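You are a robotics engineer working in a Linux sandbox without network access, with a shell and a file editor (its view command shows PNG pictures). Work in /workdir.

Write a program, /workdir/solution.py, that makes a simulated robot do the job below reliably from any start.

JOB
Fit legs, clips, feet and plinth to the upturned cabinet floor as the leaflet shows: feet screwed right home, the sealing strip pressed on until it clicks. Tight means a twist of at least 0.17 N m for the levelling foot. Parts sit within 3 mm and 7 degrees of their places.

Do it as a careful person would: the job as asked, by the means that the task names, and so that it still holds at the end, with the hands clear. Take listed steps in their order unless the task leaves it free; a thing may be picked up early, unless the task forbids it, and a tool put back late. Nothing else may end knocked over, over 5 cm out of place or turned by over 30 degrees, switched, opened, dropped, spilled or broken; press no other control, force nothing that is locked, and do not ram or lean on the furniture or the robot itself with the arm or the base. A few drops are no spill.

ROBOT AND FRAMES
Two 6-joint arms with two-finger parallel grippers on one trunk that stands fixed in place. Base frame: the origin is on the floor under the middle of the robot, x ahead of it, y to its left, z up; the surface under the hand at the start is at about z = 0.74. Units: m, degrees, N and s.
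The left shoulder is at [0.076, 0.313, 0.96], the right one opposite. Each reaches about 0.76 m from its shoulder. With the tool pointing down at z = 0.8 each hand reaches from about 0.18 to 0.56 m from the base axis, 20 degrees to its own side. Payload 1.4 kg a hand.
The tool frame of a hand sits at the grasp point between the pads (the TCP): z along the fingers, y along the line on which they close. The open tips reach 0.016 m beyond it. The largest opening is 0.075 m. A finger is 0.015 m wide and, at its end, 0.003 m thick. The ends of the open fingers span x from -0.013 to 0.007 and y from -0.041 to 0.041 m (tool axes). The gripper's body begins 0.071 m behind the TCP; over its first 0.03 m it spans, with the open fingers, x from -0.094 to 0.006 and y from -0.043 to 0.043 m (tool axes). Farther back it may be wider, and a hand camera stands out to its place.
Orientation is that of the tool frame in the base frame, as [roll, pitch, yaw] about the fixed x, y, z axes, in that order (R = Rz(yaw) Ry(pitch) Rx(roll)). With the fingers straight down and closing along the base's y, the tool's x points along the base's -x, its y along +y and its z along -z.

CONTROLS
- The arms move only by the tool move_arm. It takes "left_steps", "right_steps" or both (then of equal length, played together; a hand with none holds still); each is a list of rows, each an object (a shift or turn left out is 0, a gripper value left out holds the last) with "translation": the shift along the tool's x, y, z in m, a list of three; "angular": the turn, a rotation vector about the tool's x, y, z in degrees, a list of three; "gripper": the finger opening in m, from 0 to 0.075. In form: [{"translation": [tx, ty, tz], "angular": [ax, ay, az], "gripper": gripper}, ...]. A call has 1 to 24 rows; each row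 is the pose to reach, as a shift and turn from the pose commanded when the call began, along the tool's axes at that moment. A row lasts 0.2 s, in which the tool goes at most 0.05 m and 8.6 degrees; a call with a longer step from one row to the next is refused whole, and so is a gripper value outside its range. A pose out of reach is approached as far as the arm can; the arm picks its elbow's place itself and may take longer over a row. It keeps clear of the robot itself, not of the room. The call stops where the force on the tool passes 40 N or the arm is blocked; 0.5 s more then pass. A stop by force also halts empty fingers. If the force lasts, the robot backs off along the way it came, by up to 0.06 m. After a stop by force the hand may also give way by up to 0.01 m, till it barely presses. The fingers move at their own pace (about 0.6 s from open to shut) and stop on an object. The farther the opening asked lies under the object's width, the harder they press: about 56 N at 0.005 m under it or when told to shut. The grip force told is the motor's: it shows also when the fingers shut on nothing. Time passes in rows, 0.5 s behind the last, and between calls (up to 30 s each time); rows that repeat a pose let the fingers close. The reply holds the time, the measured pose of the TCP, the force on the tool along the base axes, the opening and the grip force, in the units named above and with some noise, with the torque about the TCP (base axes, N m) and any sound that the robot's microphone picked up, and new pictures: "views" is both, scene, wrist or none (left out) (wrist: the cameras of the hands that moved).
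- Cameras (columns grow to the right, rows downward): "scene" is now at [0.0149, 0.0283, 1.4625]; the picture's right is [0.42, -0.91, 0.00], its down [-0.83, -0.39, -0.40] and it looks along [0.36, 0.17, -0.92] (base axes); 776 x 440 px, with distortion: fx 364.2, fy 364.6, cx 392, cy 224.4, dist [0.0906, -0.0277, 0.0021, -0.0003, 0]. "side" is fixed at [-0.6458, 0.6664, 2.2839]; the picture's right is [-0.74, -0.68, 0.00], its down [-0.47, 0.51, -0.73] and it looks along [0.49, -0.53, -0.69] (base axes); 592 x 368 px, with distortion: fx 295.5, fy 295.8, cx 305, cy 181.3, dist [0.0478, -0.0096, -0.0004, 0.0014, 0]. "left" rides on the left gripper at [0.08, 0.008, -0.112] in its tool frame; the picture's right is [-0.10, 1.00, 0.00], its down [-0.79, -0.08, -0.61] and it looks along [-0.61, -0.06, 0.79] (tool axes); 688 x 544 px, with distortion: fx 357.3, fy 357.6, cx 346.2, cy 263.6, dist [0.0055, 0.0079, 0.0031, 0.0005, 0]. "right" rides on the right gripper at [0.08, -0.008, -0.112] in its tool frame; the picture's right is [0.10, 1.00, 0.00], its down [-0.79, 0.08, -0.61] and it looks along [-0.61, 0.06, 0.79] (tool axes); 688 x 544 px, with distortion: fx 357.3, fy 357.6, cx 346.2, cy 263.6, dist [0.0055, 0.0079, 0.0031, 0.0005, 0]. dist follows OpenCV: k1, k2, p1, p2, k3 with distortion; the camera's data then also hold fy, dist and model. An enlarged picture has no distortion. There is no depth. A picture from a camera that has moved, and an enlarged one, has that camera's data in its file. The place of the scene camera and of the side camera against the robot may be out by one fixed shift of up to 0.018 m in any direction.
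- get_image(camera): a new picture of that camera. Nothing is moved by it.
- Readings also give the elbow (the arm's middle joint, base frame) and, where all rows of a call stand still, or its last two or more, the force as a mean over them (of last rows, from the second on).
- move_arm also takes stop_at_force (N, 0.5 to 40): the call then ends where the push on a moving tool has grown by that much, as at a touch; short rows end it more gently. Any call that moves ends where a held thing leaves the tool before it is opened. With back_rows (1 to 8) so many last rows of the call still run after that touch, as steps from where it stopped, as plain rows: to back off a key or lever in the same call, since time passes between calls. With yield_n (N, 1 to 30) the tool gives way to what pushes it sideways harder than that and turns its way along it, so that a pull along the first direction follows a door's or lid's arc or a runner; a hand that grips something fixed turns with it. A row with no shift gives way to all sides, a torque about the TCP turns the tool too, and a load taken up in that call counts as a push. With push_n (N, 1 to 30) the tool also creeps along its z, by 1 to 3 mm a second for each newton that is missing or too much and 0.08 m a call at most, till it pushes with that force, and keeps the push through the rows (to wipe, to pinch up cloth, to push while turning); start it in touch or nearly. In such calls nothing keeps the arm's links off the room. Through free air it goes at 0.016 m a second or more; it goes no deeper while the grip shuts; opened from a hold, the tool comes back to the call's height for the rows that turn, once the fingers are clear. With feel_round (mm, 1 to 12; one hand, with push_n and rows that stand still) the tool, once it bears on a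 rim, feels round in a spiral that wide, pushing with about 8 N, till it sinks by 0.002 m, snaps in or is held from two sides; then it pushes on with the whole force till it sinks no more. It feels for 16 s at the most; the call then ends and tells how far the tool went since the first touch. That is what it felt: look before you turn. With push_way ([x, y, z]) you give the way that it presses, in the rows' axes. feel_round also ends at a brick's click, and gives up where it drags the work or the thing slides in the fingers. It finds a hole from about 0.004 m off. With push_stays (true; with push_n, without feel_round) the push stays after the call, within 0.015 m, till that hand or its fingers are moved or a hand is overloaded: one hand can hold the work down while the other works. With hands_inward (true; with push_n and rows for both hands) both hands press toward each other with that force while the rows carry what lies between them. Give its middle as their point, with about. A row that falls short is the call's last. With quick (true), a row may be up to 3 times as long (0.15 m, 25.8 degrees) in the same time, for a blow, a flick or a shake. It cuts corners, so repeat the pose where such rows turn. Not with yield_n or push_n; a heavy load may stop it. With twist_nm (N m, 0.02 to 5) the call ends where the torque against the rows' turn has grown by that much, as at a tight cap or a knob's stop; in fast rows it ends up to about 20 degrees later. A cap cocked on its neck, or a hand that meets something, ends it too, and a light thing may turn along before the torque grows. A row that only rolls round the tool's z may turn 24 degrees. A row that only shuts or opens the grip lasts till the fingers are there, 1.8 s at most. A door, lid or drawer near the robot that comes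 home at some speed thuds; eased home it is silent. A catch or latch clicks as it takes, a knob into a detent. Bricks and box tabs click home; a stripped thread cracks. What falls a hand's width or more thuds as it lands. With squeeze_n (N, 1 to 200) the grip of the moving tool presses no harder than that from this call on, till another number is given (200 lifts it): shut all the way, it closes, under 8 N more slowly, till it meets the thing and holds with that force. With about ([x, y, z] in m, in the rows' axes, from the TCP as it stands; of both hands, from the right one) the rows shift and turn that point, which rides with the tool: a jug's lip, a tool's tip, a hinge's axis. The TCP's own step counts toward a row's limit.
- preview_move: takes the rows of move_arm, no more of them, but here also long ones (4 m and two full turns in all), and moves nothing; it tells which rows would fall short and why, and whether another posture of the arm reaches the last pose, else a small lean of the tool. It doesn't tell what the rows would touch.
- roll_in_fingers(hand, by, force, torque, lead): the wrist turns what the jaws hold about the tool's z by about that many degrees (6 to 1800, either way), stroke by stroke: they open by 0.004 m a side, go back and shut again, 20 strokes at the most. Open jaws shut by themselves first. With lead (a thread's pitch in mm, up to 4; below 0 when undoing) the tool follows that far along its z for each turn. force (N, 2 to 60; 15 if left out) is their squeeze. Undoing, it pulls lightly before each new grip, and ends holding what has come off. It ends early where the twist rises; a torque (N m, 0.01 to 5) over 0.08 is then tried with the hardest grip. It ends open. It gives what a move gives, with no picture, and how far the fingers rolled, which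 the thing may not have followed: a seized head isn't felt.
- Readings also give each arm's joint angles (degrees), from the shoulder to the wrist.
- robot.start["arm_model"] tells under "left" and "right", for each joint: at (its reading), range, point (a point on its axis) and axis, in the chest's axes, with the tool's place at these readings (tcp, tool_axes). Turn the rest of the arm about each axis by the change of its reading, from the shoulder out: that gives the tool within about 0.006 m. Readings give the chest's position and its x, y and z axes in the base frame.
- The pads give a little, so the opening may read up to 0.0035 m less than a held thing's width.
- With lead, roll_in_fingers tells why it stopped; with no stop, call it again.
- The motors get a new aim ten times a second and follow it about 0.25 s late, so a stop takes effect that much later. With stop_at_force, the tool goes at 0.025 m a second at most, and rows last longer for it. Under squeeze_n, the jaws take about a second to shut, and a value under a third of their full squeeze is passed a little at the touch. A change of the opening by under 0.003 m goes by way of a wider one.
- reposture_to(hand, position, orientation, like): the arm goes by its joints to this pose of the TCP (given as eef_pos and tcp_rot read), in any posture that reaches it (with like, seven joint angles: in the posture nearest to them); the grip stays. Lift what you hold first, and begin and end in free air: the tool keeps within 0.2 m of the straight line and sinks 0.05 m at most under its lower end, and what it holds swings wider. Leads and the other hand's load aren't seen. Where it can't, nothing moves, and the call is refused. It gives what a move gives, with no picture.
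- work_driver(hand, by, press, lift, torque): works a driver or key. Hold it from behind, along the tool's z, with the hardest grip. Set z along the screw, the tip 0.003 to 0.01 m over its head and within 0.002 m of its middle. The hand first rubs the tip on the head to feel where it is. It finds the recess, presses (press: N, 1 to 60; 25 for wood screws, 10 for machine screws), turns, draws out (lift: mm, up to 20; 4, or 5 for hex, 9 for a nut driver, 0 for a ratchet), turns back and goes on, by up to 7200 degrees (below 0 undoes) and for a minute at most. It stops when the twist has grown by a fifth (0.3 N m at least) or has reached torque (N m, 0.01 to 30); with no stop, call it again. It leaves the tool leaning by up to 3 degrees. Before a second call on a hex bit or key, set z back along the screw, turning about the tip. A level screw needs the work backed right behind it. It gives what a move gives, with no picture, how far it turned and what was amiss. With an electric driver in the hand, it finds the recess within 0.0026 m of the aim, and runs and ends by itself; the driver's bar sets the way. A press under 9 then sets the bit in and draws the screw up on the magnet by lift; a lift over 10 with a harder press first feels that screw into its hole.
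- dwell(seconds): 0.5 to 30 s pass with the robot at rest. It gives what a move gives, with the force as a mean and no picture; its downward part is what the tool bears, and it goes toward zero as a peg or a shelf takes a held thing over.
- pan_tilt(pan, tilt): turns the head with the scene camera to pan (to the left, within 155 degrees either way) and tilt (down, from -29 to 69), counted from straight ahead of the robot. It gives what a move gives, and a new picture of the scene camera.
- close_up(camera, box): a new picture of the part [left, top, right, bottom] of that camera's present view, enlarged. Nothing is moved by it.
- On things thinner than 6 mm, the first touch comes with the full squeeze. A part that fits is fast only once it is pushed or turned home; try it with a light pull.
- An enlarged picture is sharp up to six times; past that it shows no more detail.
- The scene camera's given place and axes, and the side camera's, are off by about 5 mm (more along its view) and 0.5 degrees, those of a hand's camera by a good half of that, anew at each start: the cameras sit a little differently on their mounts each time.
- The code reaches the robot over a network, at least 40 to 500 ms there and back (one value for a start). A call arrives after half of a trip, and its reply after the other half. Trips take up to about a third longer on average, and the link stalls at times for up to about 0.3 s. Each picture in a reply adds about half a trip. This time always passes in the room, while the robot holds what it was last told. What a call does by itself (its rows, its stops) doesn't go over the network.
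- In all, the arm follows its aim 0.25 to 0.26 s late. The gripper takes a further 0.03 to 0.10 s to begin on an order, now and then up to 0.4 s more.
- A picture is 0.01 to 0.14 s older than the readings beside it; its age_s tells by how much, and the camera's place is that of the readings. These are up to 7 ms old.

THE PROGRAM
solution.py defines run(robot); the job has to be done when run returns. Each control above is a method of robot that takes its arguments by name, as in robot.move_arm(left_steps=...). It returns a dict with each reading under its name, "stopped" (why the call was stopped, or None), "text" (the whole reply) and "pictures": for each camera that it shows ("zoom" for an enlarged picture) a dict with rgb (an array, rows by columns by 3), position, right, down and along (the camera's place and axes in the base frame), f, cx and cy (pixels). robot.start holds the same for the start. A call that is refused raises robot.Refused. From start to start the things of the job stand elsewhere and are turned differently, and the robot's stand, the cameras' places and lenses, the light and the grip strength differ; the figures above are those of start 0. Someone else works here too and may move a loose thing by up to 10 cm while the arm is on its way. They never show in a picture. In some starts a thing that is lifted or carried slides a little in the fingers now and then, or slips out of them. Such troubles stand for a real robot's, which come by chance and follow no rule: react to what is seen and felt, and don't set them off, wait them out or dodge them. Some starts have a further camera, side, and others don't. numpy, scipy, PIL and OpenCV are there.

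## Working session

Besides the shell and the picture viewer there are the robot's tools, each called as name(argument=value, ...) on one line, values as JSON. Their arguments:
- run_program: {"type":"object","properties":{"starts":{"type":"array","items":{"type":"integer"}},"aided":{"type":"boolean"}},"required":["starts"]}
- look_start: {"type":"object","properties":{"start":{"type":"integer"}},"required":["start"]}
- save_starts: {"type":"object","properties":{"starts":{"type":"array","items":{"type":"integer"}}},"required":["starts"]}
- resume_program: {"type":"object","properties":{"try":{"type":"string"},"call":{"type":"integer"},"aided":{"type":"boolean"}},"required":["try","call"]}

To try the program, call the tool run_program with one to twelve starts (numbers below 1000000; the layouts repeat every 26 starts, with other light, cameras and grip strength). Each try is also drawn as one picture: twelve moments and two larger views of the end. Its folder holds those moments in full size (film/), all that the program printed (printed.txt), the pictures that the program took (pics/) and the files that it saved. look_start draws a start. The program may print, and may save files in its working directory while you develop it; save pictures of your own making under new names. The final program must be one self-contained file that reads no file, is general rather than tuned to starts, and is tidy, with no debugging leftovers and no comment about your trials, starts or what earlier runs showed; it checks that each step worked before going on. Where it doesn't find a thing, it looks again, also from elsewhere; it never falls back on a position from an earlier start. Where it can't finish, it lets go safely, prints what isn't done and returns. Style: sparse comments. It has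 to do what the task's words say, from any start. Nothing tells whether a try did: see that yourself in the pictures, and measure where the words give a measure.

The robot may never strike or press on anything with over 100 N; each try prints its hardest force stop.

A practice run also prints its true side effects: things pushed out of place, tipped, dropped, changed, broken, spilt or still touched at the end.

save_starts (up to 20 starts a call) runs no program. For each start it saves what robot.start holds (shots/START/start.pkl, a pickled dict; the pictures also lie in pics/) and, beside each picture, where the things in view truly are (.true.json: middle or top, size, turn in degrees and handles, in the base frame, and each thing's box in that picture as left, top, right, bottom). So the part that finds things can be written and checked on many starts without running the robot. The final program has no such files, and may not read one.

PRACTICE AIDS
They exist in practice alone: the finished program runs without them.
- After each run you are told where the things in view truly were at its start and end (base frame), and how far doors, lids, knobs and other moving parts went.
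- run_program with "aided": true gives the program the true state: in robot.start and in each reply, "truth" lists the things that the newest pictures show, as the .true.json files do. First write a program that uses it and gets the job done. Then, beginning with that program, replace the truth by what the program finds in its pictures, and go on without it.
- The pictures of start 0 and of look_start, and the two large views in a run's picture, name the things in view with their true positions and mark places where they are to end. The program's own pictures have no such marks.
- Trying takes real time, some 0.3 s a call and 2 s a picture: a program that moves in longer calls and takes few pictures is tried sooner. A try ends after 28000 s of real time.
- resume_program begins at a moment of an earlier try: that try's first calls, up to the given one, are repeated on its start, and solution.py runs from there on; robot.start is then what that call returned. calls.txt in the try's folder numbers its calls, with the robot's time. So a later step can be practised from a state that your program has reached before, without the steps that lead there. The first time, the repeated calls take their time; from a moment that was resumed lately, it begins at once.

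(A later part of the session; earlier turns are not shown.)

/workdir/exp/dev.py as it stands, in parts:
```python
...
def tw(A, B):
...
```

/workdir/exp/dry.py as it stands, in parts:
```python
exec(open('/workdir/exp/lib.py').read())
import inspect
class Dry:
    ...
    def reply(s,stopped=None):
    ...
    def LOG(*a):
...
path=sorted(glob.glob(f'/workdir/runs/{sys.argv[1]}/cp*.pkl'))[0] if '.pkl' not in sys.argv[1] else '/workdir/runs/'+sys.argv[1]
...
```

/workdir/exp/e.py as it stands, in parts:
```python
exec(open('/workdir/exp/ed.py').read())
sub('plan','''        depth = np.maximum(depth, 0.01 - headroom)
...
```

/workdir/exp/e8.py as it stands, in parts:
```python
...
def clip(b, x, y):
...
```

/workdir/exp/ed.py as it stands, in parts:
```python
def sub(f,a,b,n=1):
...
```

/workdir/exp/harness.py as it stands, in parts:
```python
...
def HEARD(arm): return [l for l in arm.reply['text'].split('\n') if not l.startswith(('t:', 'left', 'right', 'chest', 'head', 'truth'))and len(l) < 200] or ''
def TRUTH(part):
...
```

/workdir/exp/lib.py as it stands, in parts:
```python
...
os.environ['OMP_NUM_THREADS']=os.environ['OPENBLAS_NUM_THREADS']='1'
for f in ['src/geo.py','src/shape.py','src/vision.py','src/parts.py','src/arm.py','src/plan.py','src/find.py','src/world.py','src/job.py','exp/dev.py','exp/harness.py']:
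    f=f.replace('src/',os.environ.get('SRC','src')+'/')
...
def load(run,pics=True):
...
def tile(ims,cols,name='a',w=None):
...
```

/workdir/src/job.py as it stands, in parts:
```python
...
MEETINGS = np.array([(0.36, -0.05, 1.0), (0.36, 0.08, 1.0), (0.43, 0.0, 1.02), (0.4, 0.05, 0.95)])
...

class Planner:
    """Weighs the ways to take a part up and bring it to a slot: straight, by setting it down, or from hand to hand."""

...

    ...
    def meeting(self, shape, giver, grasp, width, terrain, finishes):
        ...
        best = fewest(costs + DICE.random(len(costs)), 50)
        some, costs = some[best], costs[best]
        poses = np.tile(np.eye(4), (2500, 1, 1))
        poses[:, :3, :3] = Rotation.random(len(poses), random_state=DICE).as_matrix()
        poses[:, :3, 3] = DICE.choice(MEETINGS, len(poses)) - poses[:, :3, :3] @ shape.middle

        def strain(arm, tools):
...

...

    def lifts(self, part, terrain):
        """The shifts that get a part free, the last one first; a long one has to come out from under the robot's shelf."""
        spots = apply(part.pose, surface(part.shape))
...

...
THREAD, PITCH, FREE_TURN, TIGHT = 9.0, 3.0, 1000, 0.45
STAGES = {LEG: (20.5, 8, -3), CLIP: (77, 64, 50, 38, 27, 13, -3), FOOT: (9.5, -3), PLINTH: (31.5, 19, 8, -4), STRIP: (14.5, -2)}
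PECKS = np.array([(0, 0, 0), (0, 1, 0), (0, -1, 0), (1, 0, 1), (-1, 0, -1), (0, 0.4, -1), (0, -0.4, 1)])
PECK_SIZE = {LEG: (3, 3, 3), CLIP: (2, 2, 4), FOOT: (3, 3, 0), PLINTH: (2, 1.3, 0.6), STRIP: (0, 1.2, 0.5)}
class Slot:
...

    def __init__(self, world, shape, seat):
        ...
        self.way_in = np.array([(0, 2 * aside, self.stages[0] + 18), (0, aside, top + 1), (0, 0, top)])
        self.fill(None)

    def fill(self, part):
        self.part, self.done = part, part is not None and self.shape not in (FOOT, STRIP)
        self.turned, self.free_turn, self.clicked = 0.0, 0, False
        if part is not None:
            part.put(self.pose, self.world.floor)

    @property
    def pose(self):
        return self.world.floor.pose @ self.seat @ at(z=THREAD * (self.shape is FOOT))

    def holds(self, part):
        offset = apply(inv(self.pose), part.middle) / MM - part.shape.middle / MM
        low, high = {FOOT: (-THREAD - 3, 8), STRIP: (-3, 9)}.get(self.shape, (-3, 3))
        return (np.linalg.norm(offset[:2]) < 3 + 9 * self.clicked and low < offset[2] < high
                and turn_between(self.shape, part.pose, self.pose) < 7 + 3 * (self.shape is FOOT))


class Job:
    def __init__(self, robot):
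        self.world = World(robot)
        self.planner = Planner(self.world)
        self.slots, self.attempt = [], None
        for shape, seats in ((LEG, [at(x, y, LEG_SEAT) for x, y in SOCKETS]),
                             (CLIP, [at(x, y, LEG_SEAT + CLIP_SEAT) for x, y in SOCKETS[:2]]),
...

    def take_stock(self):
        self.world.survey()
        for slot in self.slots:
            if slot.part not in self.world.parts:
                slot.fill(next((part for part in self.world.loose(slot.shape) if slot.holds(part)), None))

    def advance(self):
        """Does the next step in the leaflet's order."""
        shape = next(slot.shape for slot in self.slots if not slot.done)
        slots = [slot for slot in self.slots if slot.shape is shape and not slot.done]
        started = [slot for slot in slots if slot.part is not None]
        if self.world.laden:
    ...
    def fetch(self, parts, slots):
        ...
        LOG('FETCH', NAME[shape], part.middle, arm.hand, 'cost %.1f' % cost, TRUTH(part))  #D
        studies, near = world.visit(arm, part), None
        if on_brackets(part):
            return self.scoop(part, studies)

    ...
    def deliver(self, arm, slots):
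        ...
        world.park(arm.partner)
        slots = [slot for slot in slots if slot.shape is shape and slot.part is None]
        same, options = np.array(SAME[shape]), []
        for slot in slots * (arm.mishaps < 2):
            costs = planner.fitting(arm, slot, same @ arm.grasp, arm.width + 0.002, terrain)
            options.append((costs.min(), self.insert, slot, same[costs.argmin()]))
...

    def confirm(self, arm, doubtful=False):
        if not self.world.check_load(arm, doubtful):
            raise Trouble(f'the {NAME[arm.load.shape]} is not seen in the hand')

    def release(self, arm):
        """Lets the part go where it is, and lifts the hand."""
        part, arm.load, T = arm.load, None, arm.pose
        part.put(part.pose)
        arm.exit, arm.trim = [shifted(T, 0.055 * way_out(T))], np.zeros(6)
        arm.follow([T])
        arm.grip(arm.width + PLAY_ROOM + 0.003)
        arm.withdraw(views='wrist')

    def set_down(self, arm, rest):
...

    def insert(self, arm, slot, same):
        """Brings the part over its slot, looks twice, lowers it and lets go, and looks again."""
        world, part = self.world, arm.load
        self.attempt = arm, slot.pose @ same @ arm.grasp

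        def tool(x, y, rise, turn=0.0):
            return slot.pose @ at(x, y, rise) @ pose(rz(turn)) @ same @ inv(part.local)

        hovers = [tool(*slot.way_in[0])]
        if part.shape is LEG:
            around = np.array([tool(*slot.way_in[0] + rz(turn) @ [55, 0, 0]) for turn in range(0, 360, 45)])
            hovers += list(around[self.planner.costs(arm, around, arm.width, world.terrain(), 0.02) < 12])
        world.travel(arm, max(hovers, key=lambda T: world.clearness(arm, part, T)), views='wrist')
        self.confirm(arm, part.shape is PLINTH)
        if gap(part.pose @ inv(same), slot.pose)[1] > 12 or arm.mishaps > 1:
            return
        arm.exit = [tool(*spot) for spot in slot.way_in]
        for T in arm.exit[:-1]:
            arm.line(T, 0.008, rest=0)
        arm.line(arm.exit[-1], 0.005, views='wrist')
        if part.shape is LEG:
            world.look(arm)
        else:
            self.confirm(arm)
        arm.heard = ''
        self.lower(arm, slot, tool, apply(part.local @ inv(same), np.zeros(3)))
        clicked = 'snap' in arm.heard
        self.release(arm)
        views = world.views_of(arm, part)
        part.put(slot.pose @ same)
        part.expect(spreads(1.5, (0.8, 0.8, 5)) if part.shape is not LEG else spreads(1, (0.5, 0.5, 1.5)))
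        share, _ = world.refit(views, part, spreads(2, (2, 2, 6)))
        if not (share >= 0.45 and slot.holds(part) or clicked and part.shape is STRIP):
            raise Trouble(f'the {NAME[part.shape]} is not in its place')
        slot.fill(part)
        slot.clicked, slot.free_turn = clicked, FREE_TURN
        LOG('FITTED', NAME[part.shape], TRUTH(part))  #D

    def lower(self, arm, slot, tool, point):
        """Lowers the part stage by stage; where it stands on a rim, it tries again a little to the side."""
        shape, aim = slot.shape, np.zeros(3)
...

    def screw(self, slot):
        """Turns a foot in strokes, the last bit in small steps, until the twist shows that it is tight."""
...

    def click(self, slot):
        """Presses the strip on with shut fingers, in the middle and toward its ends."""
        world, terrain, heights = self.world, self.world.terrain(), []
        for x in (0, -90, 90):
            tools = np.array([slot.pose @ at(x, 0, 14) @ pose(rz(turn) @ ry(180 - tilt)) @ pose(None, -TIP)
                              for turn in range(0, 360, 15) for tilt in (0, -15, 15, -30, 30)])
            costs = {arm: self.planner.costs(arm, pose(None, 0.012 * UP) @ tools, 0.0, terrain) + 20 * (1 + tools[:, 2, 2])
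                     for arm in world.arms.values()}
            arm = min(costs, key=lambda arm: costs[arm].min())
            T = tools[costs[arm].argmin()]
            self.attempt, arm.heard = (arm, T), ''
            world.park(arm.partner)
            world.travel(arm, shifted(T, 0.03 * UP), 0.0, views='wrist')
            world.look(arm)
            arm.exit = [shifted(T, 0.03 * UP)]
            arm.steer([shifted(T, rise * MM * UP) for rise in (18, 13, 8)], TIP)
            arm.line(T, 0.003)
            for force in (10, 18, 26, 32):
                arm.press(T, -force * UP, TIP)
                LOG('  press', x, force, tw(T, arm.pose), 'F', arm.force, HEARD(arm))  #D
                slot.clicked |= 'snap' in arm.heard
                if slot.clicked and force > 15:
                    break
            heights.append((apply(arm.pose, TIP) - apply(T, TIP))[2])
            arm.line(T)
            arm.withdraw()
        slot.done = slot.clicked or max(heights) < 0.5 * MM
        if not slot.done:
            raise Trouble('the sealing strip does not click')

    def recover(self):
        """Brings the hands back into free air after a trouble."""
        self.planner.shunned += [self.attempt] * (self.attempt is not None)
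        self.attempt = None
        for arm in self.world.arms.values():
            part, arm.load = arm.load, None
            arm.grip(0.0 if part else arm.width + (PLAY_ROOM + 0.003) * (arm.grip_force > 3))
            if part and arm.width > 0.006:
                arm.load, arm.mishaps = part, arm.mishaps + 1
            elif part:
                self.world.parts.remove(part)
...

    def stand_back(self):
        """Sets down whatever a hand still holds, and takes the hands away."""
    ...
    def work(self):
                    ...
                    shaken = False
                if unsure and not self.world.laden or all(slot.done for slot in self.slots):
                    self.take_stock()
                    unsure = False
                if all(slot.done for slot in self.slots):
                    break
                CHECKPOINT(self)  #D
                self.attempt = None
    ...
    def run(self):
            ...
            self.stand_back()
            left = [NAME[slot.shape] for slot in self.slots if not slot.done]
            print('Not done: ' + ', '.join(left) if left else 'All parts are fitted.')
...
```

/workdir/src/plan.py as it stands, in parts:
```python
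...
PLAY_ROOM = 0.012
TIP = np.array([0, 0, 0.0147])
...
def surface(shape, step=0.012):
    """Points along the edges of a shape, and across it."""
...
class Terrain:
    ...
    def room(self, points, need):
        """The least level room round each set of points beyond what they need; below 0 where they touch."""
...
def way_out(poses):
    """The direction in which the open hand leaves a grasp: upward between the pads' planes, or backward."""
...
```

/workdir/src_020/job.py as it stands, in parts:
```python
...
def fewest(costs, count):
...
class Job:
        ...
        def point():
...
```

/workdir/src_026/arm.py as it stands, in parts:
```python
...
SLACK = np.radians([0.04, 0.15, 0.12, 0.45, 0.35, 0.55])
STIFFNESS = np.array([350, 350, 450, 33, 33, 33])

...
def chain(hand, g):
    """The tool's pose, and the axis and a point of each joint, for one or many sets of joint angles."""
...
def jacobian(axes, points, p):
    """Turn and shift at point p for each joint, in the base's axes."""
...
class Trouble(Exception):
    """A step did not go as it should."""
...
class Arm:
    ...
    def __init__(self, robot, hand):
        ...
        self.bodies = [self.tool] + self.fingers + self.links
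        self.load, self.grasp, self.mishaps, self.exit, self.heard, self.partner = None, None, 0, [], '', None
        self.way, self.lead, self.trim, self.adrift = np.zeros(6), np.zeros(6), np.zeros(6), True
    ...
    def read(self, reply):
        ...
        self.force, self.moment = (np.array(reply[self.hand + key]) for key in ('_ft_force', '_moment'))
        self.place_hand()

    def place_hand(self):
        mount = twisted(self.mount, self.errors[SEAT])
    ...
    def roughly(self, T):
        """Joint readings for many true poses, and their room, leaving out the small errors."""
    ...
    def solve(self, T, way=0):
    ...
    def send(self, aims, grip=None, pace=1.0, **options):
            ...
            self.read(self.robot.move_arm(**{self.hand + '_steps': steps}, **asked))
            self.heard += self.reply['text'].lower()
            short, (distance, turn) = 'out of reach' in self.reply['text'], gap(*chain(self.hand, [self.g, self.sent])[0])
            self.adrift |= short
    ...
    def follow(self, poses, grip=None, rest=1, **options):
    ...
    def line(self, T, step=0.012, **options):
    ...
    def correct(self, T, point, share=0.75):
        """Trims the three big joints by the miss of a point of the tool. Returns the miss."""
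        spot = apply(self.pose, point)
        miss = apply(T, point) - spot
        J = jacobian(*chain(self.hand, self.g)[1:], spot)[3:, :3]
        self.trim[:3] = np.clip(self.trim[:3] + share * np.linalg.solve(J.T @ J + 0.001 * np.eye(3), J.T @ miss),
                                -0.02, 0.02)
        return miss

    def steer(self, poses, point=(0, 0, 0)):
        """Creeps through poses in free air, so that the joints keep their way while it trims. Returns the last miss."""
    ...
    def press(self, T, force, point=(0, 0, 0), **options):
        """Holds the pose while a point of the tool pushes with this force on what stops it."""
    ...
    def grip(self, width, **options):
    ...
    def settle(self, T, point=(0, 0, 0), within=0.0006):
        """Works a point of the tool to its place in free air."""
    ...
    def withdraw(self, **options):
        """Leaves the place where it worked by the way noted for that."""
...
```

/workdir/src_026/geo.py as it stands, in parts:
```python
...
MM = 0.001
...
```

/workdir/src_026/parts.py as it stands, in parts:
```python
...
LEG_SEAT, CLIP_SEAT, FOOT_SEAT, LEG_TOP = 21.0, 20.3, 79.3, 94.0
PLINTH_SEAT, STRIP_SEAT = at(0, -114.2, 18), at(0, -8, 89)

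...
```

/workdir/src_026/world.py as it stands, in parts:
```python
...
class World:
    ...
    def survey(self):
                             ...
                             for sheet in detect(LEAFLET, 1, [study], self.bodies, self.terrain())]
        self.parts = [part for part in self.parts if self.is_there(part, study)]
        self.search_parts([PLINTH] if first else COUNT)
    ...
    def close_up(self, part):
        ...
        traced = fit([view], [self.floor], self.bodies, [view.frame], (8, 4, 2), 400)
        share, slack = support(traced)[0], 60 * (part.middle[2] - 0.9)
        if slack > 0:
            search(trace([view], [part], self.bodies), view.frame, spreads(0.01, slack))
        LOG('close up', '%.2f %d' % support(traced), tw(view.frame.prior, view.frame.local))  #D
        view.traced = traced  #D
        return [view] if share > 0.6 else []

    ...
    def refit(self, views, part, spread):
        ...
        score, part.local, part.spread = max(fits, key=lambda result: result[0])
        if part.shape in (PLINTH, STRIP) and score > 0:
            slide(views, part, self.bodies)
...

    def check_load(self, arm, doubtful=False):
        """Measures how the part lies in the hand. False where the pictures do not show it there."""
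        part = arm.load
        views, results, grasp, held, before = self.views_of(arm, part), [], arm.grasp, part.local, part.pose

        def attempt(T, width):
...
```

```bash
cd /workdir && python3 - <<'E'
exec(open('/workdir/exp/ed.py').read())
sub('parts',"at(0, -114.2, 18), at(0, -8, 89)","at(0, -114.2, 18), at(0, -8, 91)")
# ---- arm
sub('arm',"STIFFNESS = np.array([350, 350, 450, 33, 33, 33])","STIFFNESS, TRIM = np.array([350, 350, 450, 33, 33, 33]), np.repeat([0.02, 0.05], 3)")
sub('arm',"self.load, self.grasp, self.mishaps, self.exit, self.heard, self.partner = None, None, 0, [], '', None",
 "self.load, self.grasp, self.mishaps, self.exit, self.snapped, self.partner = None, None, 0, [], False, None")
sub('arm',"""            self.heard += self.reply['text'].lower()
""","")
sub('arm',"""        self.place_hand()

    def place_hand""","""        self.snapped |= any('snap' in line for line in reply['text'].lower().splitlines() if 'heard' in line)
        self.place_hand()

    def place_hand""")
sub('arm','''        """Trims the three big joints by the miss of a point of the tool. Returns the miss."""
        spot = apply(self.pose, point)
        miss = apply(T, point) - spot
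        J = jacobian(*chain(self.hand, self.g)[1:], spot)[3:, :3]
        self.trim[:3] = np.clip(self.trim[:3] + share * np.linalg.solve(J.T @ J + 0.001 * np.eye(3), J.T @ miss),
                                -0.02, 0.02)
        return miss
''','''        """Trims the wrist by its sag under the plinth, and the big joints by the miss of a point. Returns the miss."""
        spot, lag = apply(self.pose, point), (self.goal - self.g)[3:]
        miss, sag = apply(T, point) - spot, (lag - lag.clip(-0.008, 0.008)) * (self.load is not None and self.load.shape is PLINTH)
        J, wrist = np.hsplit(jacobian(*chain(self.hand, self.g)[1:], spot)[3:], 2)
        step = np.linalg.solve(J.T @ J + 0.001 * np.eye(3), J.T @ (miss - wrist @ sag))
        self.trim = np.clip(self.trim + share * np.append(step, sag), -TRIM, TRIM)
        return miss
''')
# ---- world
sub('world',"self.parts = [part for part in self.parts if self.is_there(part, study)]",
 "self.parts = [part for part in self.parts if part.parent in (None, self.floor) and self.is_there(part, study)]")
sub('world','''        share, slack = support(traced)[0], 60 * (part.middle[2] - 0.9)
        if slack > 0:
''','''        share, slack = support(traced)[0], 60 * (part.middle[2] - 0.9)
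        if share <= 0.6:
            view.frame.local = view.frame.prior
        if slack > 0:
''')
sub('world',"return [view] if share > 0.6 else []","return [view] if share > 0.6 or slack > 0 else []")
sub('world',"if part.shape in (PLINTH, STRIP) and score > 0:","if len(views) > 1 and score > -25:")
sub('world','''    def check_load(self, arm, doubtful=False):
        """Measures how the part lies in the hand. False where the pictures do not show it there."""
        part = arm.load
        views, results, grasp, held, before = self.views_of(arm, part), [], arm.grasp, part.local, part.pose
''','''    def check_load(self, arm, doubtful=False, views=None):
        """Measures how the part lies in the hand. False where the pictures do not show it there."""
        part = arm.load
        views, results, grasp, held, before = views or self.views_of(arm, part), [], arm.grasp, part.local, part.pose
''')
# ---- planner
sub('job','''class Planner:
''','''def aloft(shape, count=2500):
    """Poses of a part, turned at random, in the free air before the robot."""
    poses = np.tile(np.eye(4), (count, 1, 1))
    poses[:, :3, :3] = Rotation.random(count, random_state=DICE).as_matrix()
    poses[:, :3, 3] = DICE.choice(MEETINGS, count) - poses[:, :3, :3] @ shape.middle
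    return poses


class Planner:
''')
sub('job','''        some, costs = some[best], costs[best]
        poses = np.tile(np.eye(4), (2500, 1, 1))
        poses[:, :3, :3] = Rotation.random(len(poses), random_state=DICE).as_matrix()
        poses[:, :3, 3] = DICE.choice(MEETINGS, len(poses)) - poses[:, :3, :3] @ shape.middle
''','''        some, costs, poses = some[best], costs[best], aloft(shape)
''')
sub('job','''    def lifts(self, part, terrain):
''','''    def facing(self, poses):
        """How squarely the head sees the brackets of a plinth in these poses, from -1 to 1."""
        return (unit(self.world.head.pose[:3, 3] - poses[..., :3, 3]) * poses[..., :3, 1]).sum(-1)

    def showing(self, arm):
        """A tool pose in which the head sees the brackets of the plinth in the hand."""
        poses, terrain = aloft(PLINTH, 8000), self.world.terrain()
        poses = poses[self.facing(poses) > 0.6]
        poses = poses[terrain.room(carried(poses, surface(PLINTH)), 0.024) > 0]
        tools = poses @ inv(arm.load.local)
        costs = self.costs(arm, tools, arm.width, terrain, 0) + np.linalg.norm(arm.roughly(tools)[0] - arm.g, axis=1)
        return tools[fewest(costs - 8 * self.facing(poses), 1)[0]]

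    def lifts(self, part, terrain):
''')
# ---- job
sub('job',"PLINTH: (31.5, 19, 8, -4), STRIP: (14.5, -2)}","PLINTH: (31.5, 19, 8), STRIP: (12.5, -0.5)}")
sub('job','''        self.fill(None)

    def fill(self, part):
        self.part, self.done = part, part is not None and self.shape not in (FOOT, STRIP)
        self.turned, self.free_turn, self.clicked = 0.0, 0, False
''','''        self.aim, self.leeway = 0.0, {PLINTH: 2.0, STRIP: 1.8}.get(shape, 3)
        self.fill(None)

    def fill(self, part):
        self.part, self.done = part, part is not None and self.shape not in (FOOT, STRIP)
        self.turned, self.free_turn = 0.0, 0
''')
sub('job','''    def holds(self, part):
        offset = apply(inv(self.pose), part.middle) / MM - part.shape.middle / MM
        low, high = {FOOT: (-THREAD - 3, 8), STRIP: (-3, 9)}.get(self.shape, (-3, 3))
        return (np.linalg.norm(offset[:2]) < 3 + 9 * self.clicked and low < offset[2] < high
''','''    def offset(self, part):
        return (apply(inv(self.pose), part.middle) - part.shape.middle) / MM

    def holds(self, part, leeway=3):
        offset, (low, high) = self.offset(part), {FOOT: (-THREAD - 3, 8), STRIP: (-4, 7)}.get(self.shape, (-3, 3))
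        return (np.linalg.norm(offset[:2]) < leeway and low < offset[2] < high
''')
sub('job',"self.slots, self.attempt = [], None\n","self.slots, self.attempt, self.brackets_unseen = [], None, False\n")
sub('job','''    def take_stock(self):
        self.world.survey()
        for slot in self.slots:
            if slot.part not in self.world.parts:
                slot.fill(next((part for part in self.world.loose(slot.shape) if slot.holds(part)), None))
''','''    @property
    def clicked(self):
        return any(arm.snapped for arm in self.world.arms.values())

    @property
    def to_do(self):
        return [slot for slot in self.slots if not (self.clicked if slot.shape is STRIP else slot.done)]

    def take_stock(self):
        self.world.survey()
        for slot in self.slots:
            if slot.part not in self.world.parts:
                slot.fill(next((part for part in self.world.loose(slot.shape) if slot.holds(part) and slot.shape is not STRIP), None))
''')
sub('job','''        shape = next(slot.shape for slot in self.slots if not slot.done)
        slots = [slot for slot in self.slots if slot.shape is shape and not slot.done]
''','''        shape = self.to_do[0].shape
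        slots = [slot for slot in self.to_do if slot.shape is shape]
''')
sub('job','''        studies, near = world.visit(arm, part), None
''','''        studies, near = world.visit(arm, part), None
        self.brackets_unseen |= shape is PLINTH and part.pose[2, 1:3].max() < 0.9
''')
sub('job','''        slots = [slot for slot in slots if slot.shape is shape and slot.part is None]
''','''        slots = [slot for slot in slots if slot.shape is shape and slot.part is None]
        if slots and shape is PLINTH and self.brackets_unseen and arm.mishaps < 2:
            return self.show(arm)
''')
sub('job','''    def confirm(self, arm, doubtful=False):
        if not self.world.check_load(arm, doubtful):
            raise Trouble(f'the {NAME[arm.load.shape]} is not seen in the hand')

    def release(self, arm):
        """Lets the part go where it is, and lifts the hand."""
        part, arm.load, T = arm.load, None, arm.pose
        part.put(part.pose)
        arm.exit, arm.trim = [shifted(T, 0.055 * way_out(T))], np.zeros(6)
        arm.follow([T])
        arm.grip(arm.width + PLAY_ROOM + 0.003)
        arm.withdraw(views='wrist')
''','''    def confirm(self, arm, doubtful=False, views=None):
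        if not self.world.check_load(arm, doubtful, views):
            raise Trouble(f'the {NAME[arm.load.shape]} is not seen in the hand')

    def show(self, arm):
        """Turns the plinth's brackets to the head, since only they tell its upper edge from its lower one."""
        self.attempt = arm, self.planner.showing(arm)
        self.world.travel(*self.attempt, views='wrist')
        self.confirm(arm, True)
        self.brackets_unseen = self.planner.facing(arm.load.pose) < 0.4
        LOG('SHOWN', self.brackets_unseen, TRUTH(arm.load))  #D

    def release(self, arm, pushing=True):
        """Lets the part go where it is, and lifts the hand."""
        part, arm.load, T = arm.load, None, arm.pose
        part.put(part.pose)
        arm.exit = [shifted(T, 0.055 * way_out(T))]
        if pushing:
            arm.trim[:] = 0
            arm.follow([T])
        arm.grip(arm.width + PLAY_ROOM + 0.003)
        arm.trim[:] = 0
        arm.withdraw(views='wrist')
''')
s=open('src/job.py').read()
a=s.index("    def insert(self, arm, slot, same):"); b=s.index("    def screw(self, slot):")
s=s[:a]+'''    def insert(self, arm, slot, same):
        """Brings the part over its slot, looks twice, lowers it and lets go."""
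        world, part, shape = self.world, arm.load, slot.shape
        self.attempt = arm, slot.pose @ same @ arm.grasp

        def tool(x, y, rise, turn=0.0):
            return slot.pose @ at(slot.aim + x, y, rise) @ pose(rz(turn)) @ same @ inv(part.local)

        def origin():
            return (part.local @ inv(same))[:3, 3]

        hovers = [tool(*slot.way_in[0])]
        if shape is LEG:
            around = np.array([tool(*slot.way_in[0] + rz(turn) @ [55, 0, 0]) for turn in range(0, 360, 45)])
            hovers += list(around[self.planner.costs(arm, around, arm.width, world.terrain(), 0.02) < 12])
        world.travel(arm, max(hovers, key=lambda T: world.clearness(arm, part, T)), views='wrist')
        self.confirm(arm, shape is PLINTH)
        if gap(part.pose @ inv(same), slot.pose)[1] > 12 or arm.mishaps > 1:
            return
        arm.exit = [tool(*spot) for spot in slot.way_in]
        if shape is PLINTH:
            arm.settle(arm.exit[0], origin(), 0.002)
        for T in arm.exit[:-1]:
            arm.line(T, 0.008, rest=0)
        arm.line(arm.exit[-1], 0.005, views='wrist')
        views = world.views_of(arm, part)
        if shape is not LEG:
            self.confirm(arm, views=views)
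        if shape is STRIP:
            slot.seat = self.plinth_seat(views) @ STRIP_SEAT
        self.lower(arm, slot, tool, origin())
        self.release(arm, shape is not PLINTH)
        self.inspect(arm, slot, part, same)

    def plinth_seat(self, views):
        """Where the plinth stands within the play of its clips; the strip clicks only right on it."""
        plinth = next(slot.part for slot in self.slots if slot.shape is PLINTH)
        plinth.local = PLINTH_SEAT
        plinth.expect(level(0.4, 1.5))
        traced = fit(views, [plinth], self.world.bodies, [plinth], (6, 4, 2.5, 2))
        LOG('plinth seat', tw(PLINTH_SEAT, plinth.local), '%.2f %d' % support(traced, within=1.6), TRUTH(plinth))  #D
        return plinth.local

    def lower(self, arm, slot, tool, point):
        """Lowers the part stage by stage; where it stands on a rim, it tries again a little to the side."""
        shape, aim = slot.shape, np.zeros(3)
        for stage, (clear, rise) in enumerate(zip(slot.stages, slot.stages[1:])):
            for x, y, turn in aim + PECKS * PECK_SIZE[shape]:
                for _ in range(2 * (stage == 0 or (aim != (x, y, turn)).any())):
                    miss = arm.steer([tool(x, y, clear + steps * slot.step, turn) for steps in (3, 2, 1, 0)], point)
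                    LOG('  entry', miss * 1e3, 'F', arm.force, 'trim', np.degrees(arm.trim))  #D
                    free = arm.force[2]
                    if np.linalg.norm(miss[:2]) < 1.3 * MM:
                        break
                arm.line(tool(x, y, rise, turn), 0.003)
                place = apply(inv(slot.pose) @ arm.pose, point) / MM
                LOG('  stage', rise, np.array([x, y, turn]), place, 'F', arm.force, 'M', arm.moment, HEARD(arm))  #D
                if rise < 0:
                    sunk = place[2] < (3 if shape is FOOT else 5) or shape is STRIP and self.clicked
                else:
                    sunk = place[2] < rise + 5 and (arm.force[2] < free + 9 or shape is PLINTH)
                if sunk:
                    aim = np.array([x, y, turn])
                    break
            else:
                raise Trouble(f'the {NAME[shape]} does not go in')
        if shape is PLINTH:
            # Pushed onto the floor it would slide aside, so it is let go just above it.
            miss = arm.steer([tool(0, 0, rise) for rise in (6.5, 5, 3.5, 2)], point)
            LOG('  last', miss * 1e3, 'F', arm.force, 'M', arm.moment)  #D
            if np.linalg.norm(miss) > 5 * MM:
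                raise Trouble('the plinth went down beside its place')
        elif shape is STRIP and not self.clicked:
            arm.press(tool(x, y, 0, turn), -14 * UP)
            LOG('  push', apply(inv(slot.pose) @ arm.pose, point) / MM, 'F', arm.force, HEARD(arm))  #D

    def inspect(self, arm, slot, part, same):
        """Looks whether a part sits in its slot. One that is only off its middle stays loose, to be set in again."""
        views, shape = self.world.views_of(arm, part), slot.shape
        part.put(slot.pose @ same)
        part.expect({LEG: spreads(1, (0.5, 0.5, 1.5)), CLIP: spreads(1.5, (0.8, 0.8, 5)), FOOT: spreads(1.5, (0.8, 0.8, 5))}
                    .get(shape, spreads(1, (2, 1, 3))))
        share, _ = self.world.refit(views, part, spreads(2, (2, 2, 6)))
        LOG('INSPECT', NAME[shape], slot.offset(part), TRUTH(part))  #D
        if share >= 0.45 and slot.holds(part, slot.leeway) or shape is STRIP and self.clicked:
            slot.fill(part)
            slot.free_turn = FREE_TURN
            LOG('FITTED', NAME[shape], TRUTH(part))  #D
        elif share >= 0.45 and shape in (PLINTH, STRIP) and slot.holds(part, 6):
            slot.aim, slot.leeway = slot.aim - slot.offset(part)[0] / 2, slot.leeway + 0.35
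        else:
            raise Trouble(f'the {NAME[shape]} is not in its place')

'''+s[b:]
a=s.index("    def click(self, slot):"); b=s.index("    def stand_back(self):")
s=s[:a]+'''    def click(self, slot):
        """Presses the strip with shut fingers, in the middle and then toward its ends, until it clicks."""
        world, terrain = self.world, self.world.terrain()
        for x in (0, -90, 90):
            tools = np.array([slot.pose @ at(x, 0, 14) @ pose(rz(turn) @ ry(180 - tilt)) @ pose(None, -TIP)
                              for turn in range(0, 360, 15) for tilt in (0, -15, 15, -30, 30)])
            costs = {arm: self.planner.costs(arm, pose(None, 0.012 * UP) @ tools, 0.0, terrain) + 20 * (1 + tools[:, 2, 2])
                     for arm in world.arms.values()}
            arm = min(costs, key=lambda arm: costs[arm].min())
            T = tools[costs[arm].argmin()]
            self.attempt = arm, T
            world.park(arm.partner)
            world.travel(arm, shifted(T, 0.03 * UP), 0.0, views='wrist')
            world.look(arm)
            arm.exit = [shifted(T, 0.03 * UP)]
            arm.steer([shifted(T, rise * MM * UP) for rise in (16, 11, 6)], TIP)
            arm.line(T, 0.003)
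            for force in (10, 18, 26):
                if not self.clicked:
                    arm.press(T, -force * UP, TIP)
                    LOG('  press', x, force, tw(T, arm.pose), 'F', arm.force, HEARD(arm))  #D
            arm.line(T)
            arm.withdraw()
            if self.clicked:
                return
        slot.part.put(slot.part.pose)
        slot.fill(None)
        raise Trouble('the sealing strip does not click')

    def recover(self):
        """Brings the hands back into free air after a trouble."""
        self.planner.shunned += [self.attempt] * (self.attempt is not None)
        self.attempt = None
        for arm in self.world.arms.values():
            part, arm.load = arm.load, None
            carrying = part is not None and not (part.shape is STRIP and self.clicked)
            width = 0.0 if carrying else arm.width + (PLAY_ROOM + 0.003) * (arm.grip_force > 3)
            try:
                arm.grip(width)
            except Stopped:
                arm.grip(width)
            if carrying and arm.width > 0.006:
                arm.load, arm.mishaps = part, arm.mishaps + 1
            arm.withdraw()

'''+s[b:]
s=s.replace('''                if unsure and not self.world.laden or all(slot.done for slot in self.slots):
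''','''                if (unsure or not self.to_do) and not self.world.laden:
''').replace('''                if all(slot.done for slot in self.slots):
                    break
''','''                if not self.to_do:
                    break
''').replace("left = [NAME[slot.shape] for slot in self.slots if not slot.done]","left = [NAME[slot.shape] for slot in self.to_do]")
open('src/job.py','w').write(s)
E
cat runs/0*/calls.txt 2>/dev/null | grep -o 'heard[^"]*' | sort | uniq -c | sort -rn | head; python3 - <<'E'
exec(open('/workdir/exp/lib.py').read())
import collections
C=collections.Counter()
for p in glob.glob('/workdir/runs/02[3-6]_*'):
    for e in load(os.path.basename(p),False):
        for l in e.get('text','').split('\n'):
            if 'heard' in l.lower() or 'snap' in l.lower(): C[(e['call'],l[:60])]+=1
print(C)
L=load('026_start3',False); print(L[0].keys()); print(repr(L[0].get('text'))[:300])
E
cat exp/dry.py
```

```text
Counter({('move_arm', 'heard: snap'): 17, ('move_arm', 'heard: thud'): 3})
dict_keys(['stopped', 'text', 't', 'left_eef_pos', 'left_tcp_rot', 'left_ft_force', 'left_moment', 'left_width', 'left_grasp_force', 'left_joint angles', 'left_elbow', 'right_eef_pos', 'right_tcp_rot', 'right_ft_force', 'right_moment', 'right_width', 'right_grasp_force', 'right_joint angles', 'right_elbow', 'chest position', 'chest axes', 'head pan, tilt', 'truth', 'pictures', 'arm_model', 'call', 'kw'])
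't: 0.0\nleft_eef_pos: [0.2752, 0.4419, 0.9601]\nleft_tcp_rot: [179.8, -0.7, -179.6]\nleft_ft_force: [0.0, -0.7, 0.1]\nleft_moment: [-0.01, 0.0, 0.01]\nleft_width: 0.075\nleft_grasp_force: 0.1\nleft_joint angles: [-28.5, 5.7, 0.0, 103.2, 71.5, 90.5, -28.1]\nleft_elbow: [0.1011, 0.3219, 1.2229]\nrigh
exec(open('/workdir/exp/lib.py').read())
import inspect
class Dry:
    class Refused(Exception): pass
    def __init__(s): s.n=0; s.last={'t':0}; s.truth=[]; s.floor=None; s.t=0; s.tot=0
    def bind(s,job):
        s.job=job; s.T={h:chain(h,a.sent)[0] for h,a in job.world.arms.items()}; s.w={h:a.width for h,a in job.world.arms.items()}
    def reply(s,stopped=None):
        r={'t':s.t,'stopped':stopped,'text':'','pictures':{}}
        for h,T in s.T.items():
            r.update({h+'_eef_pos':T[:3,3],h+'_tcp_rot':Rotation.from_matrix(T[:3,:3]).as_euler('xyz',degrees=True),h+'_ft_force':[0,0,0],h+'_moment':[0,0,0.6*(s.tot>1090)],h+'_width':s.w[h],h+'_grasp_force':0,h+'_joint angles':[0]*7})
        s.n+=1; s.last=r; return r
    def reposture_to(s,hand,position,orientation,like):
        s.T[hand]=pose(Rotation.from_euler('xyz',orientation,degrees=True).as_matrix(),position); return s.reply()
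    def move_arm(s,**kw):
        h='left' if 'left_steps' in kw else 'right'; rows=kw[h+'_steps']; T0=s.T[h]; s.t+=0.5; assert 1<=len(rows)<=24
        for r in rows:
            T=twisted(T0,np.r_[np.radians(r['angular']),r['translation']]); d,a=gap(s.T[h],T); assert d<0.05 and a<8.6; s.T[h]=T; s.t+=0.2
            if inverse(h,T)[1]<-1.2: print('   !!! out of range',h,np.degrees(inverse(h,T)[0]),[f.function for f in inspect.stack()[1:7]]); break
            if s.w[h]==0.047: s.tot+=a
            if 'gripper' in r:
                s.w[h]=r['gripper']
                if r['gripper']==0:
                    for f in inspect.stack(0):
                        if f.function=='shut': s.w[h]=f.frame.f_locals['grasp'].widths-0.002
                        if f.function=='screw': s.w[h]=0.047
                        if f.function=='scoop': s.w[h]=0.015
                        if f.function=='recover': s.w[h]=s.job.world.arms[h].width
        if 'twist_nm' not in kw and not any(f.function=='screw' for f in inspect.stack(0)): s.tot=0
        return s.reply()
World.look=lambda *a:None; World.examine=lambda *a:2; World.check_load=lambda *a:True; World.views_of=lambda *a:[]; World.refit=lambda *a:(1,1)
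World.survey=lambda s:[s.park(a) for a in s.arms.values()]
_scr=Job.screw
def screw(s,slot): DEV.robot.tot=0; return _scr(s,slot)
Job.screw=screw
QUIET=len(sys.argv)>2
if QUIET:
    _L=LOG
    def LOG(*a):
        if a[0]=='travel':
            if float(a[-1].split()[1])>0: _L(*a)
        elif a[0] in ('TROUBLE','SCREW') or (a[0]=='DELIVER' and (len({o[0] for o in a[3]})>1 or min(o[1] for o in a[3])>12)) or (a[0]=='FETCH' and float(a[4].split()[1])>14): _L(*a[:5])
path=sorted(glob.glob(f'/workdir/runs/{sys.argv[1]}/cp*.pkl'))[0] if '.pkl' not in sys.argv[1] else '/workdir/runs/'+sys.argv[1]
r=DEV.robot=Dry(); DEV.shots=False; job=restore(r,path); r.bind(job); World.clearness=lambda *a:1; DEV.world=job.world
if os.environ.get('SKIP'):
    for sl in job.slots[:10]:
        if sl.part is None: sl.fill(job.world.loose(sl.shape)[0])
        sl.part.local=sl.seat; sl.done=True
if os.environ.get('HOOK'): exec(open(os.environ['HOOK']).read())
t=time.time(); job.run(); print(sys.argv[1],'calls',r.n,'sim %.0f cpu %.0f'%(r.t,time.time()-t))
```

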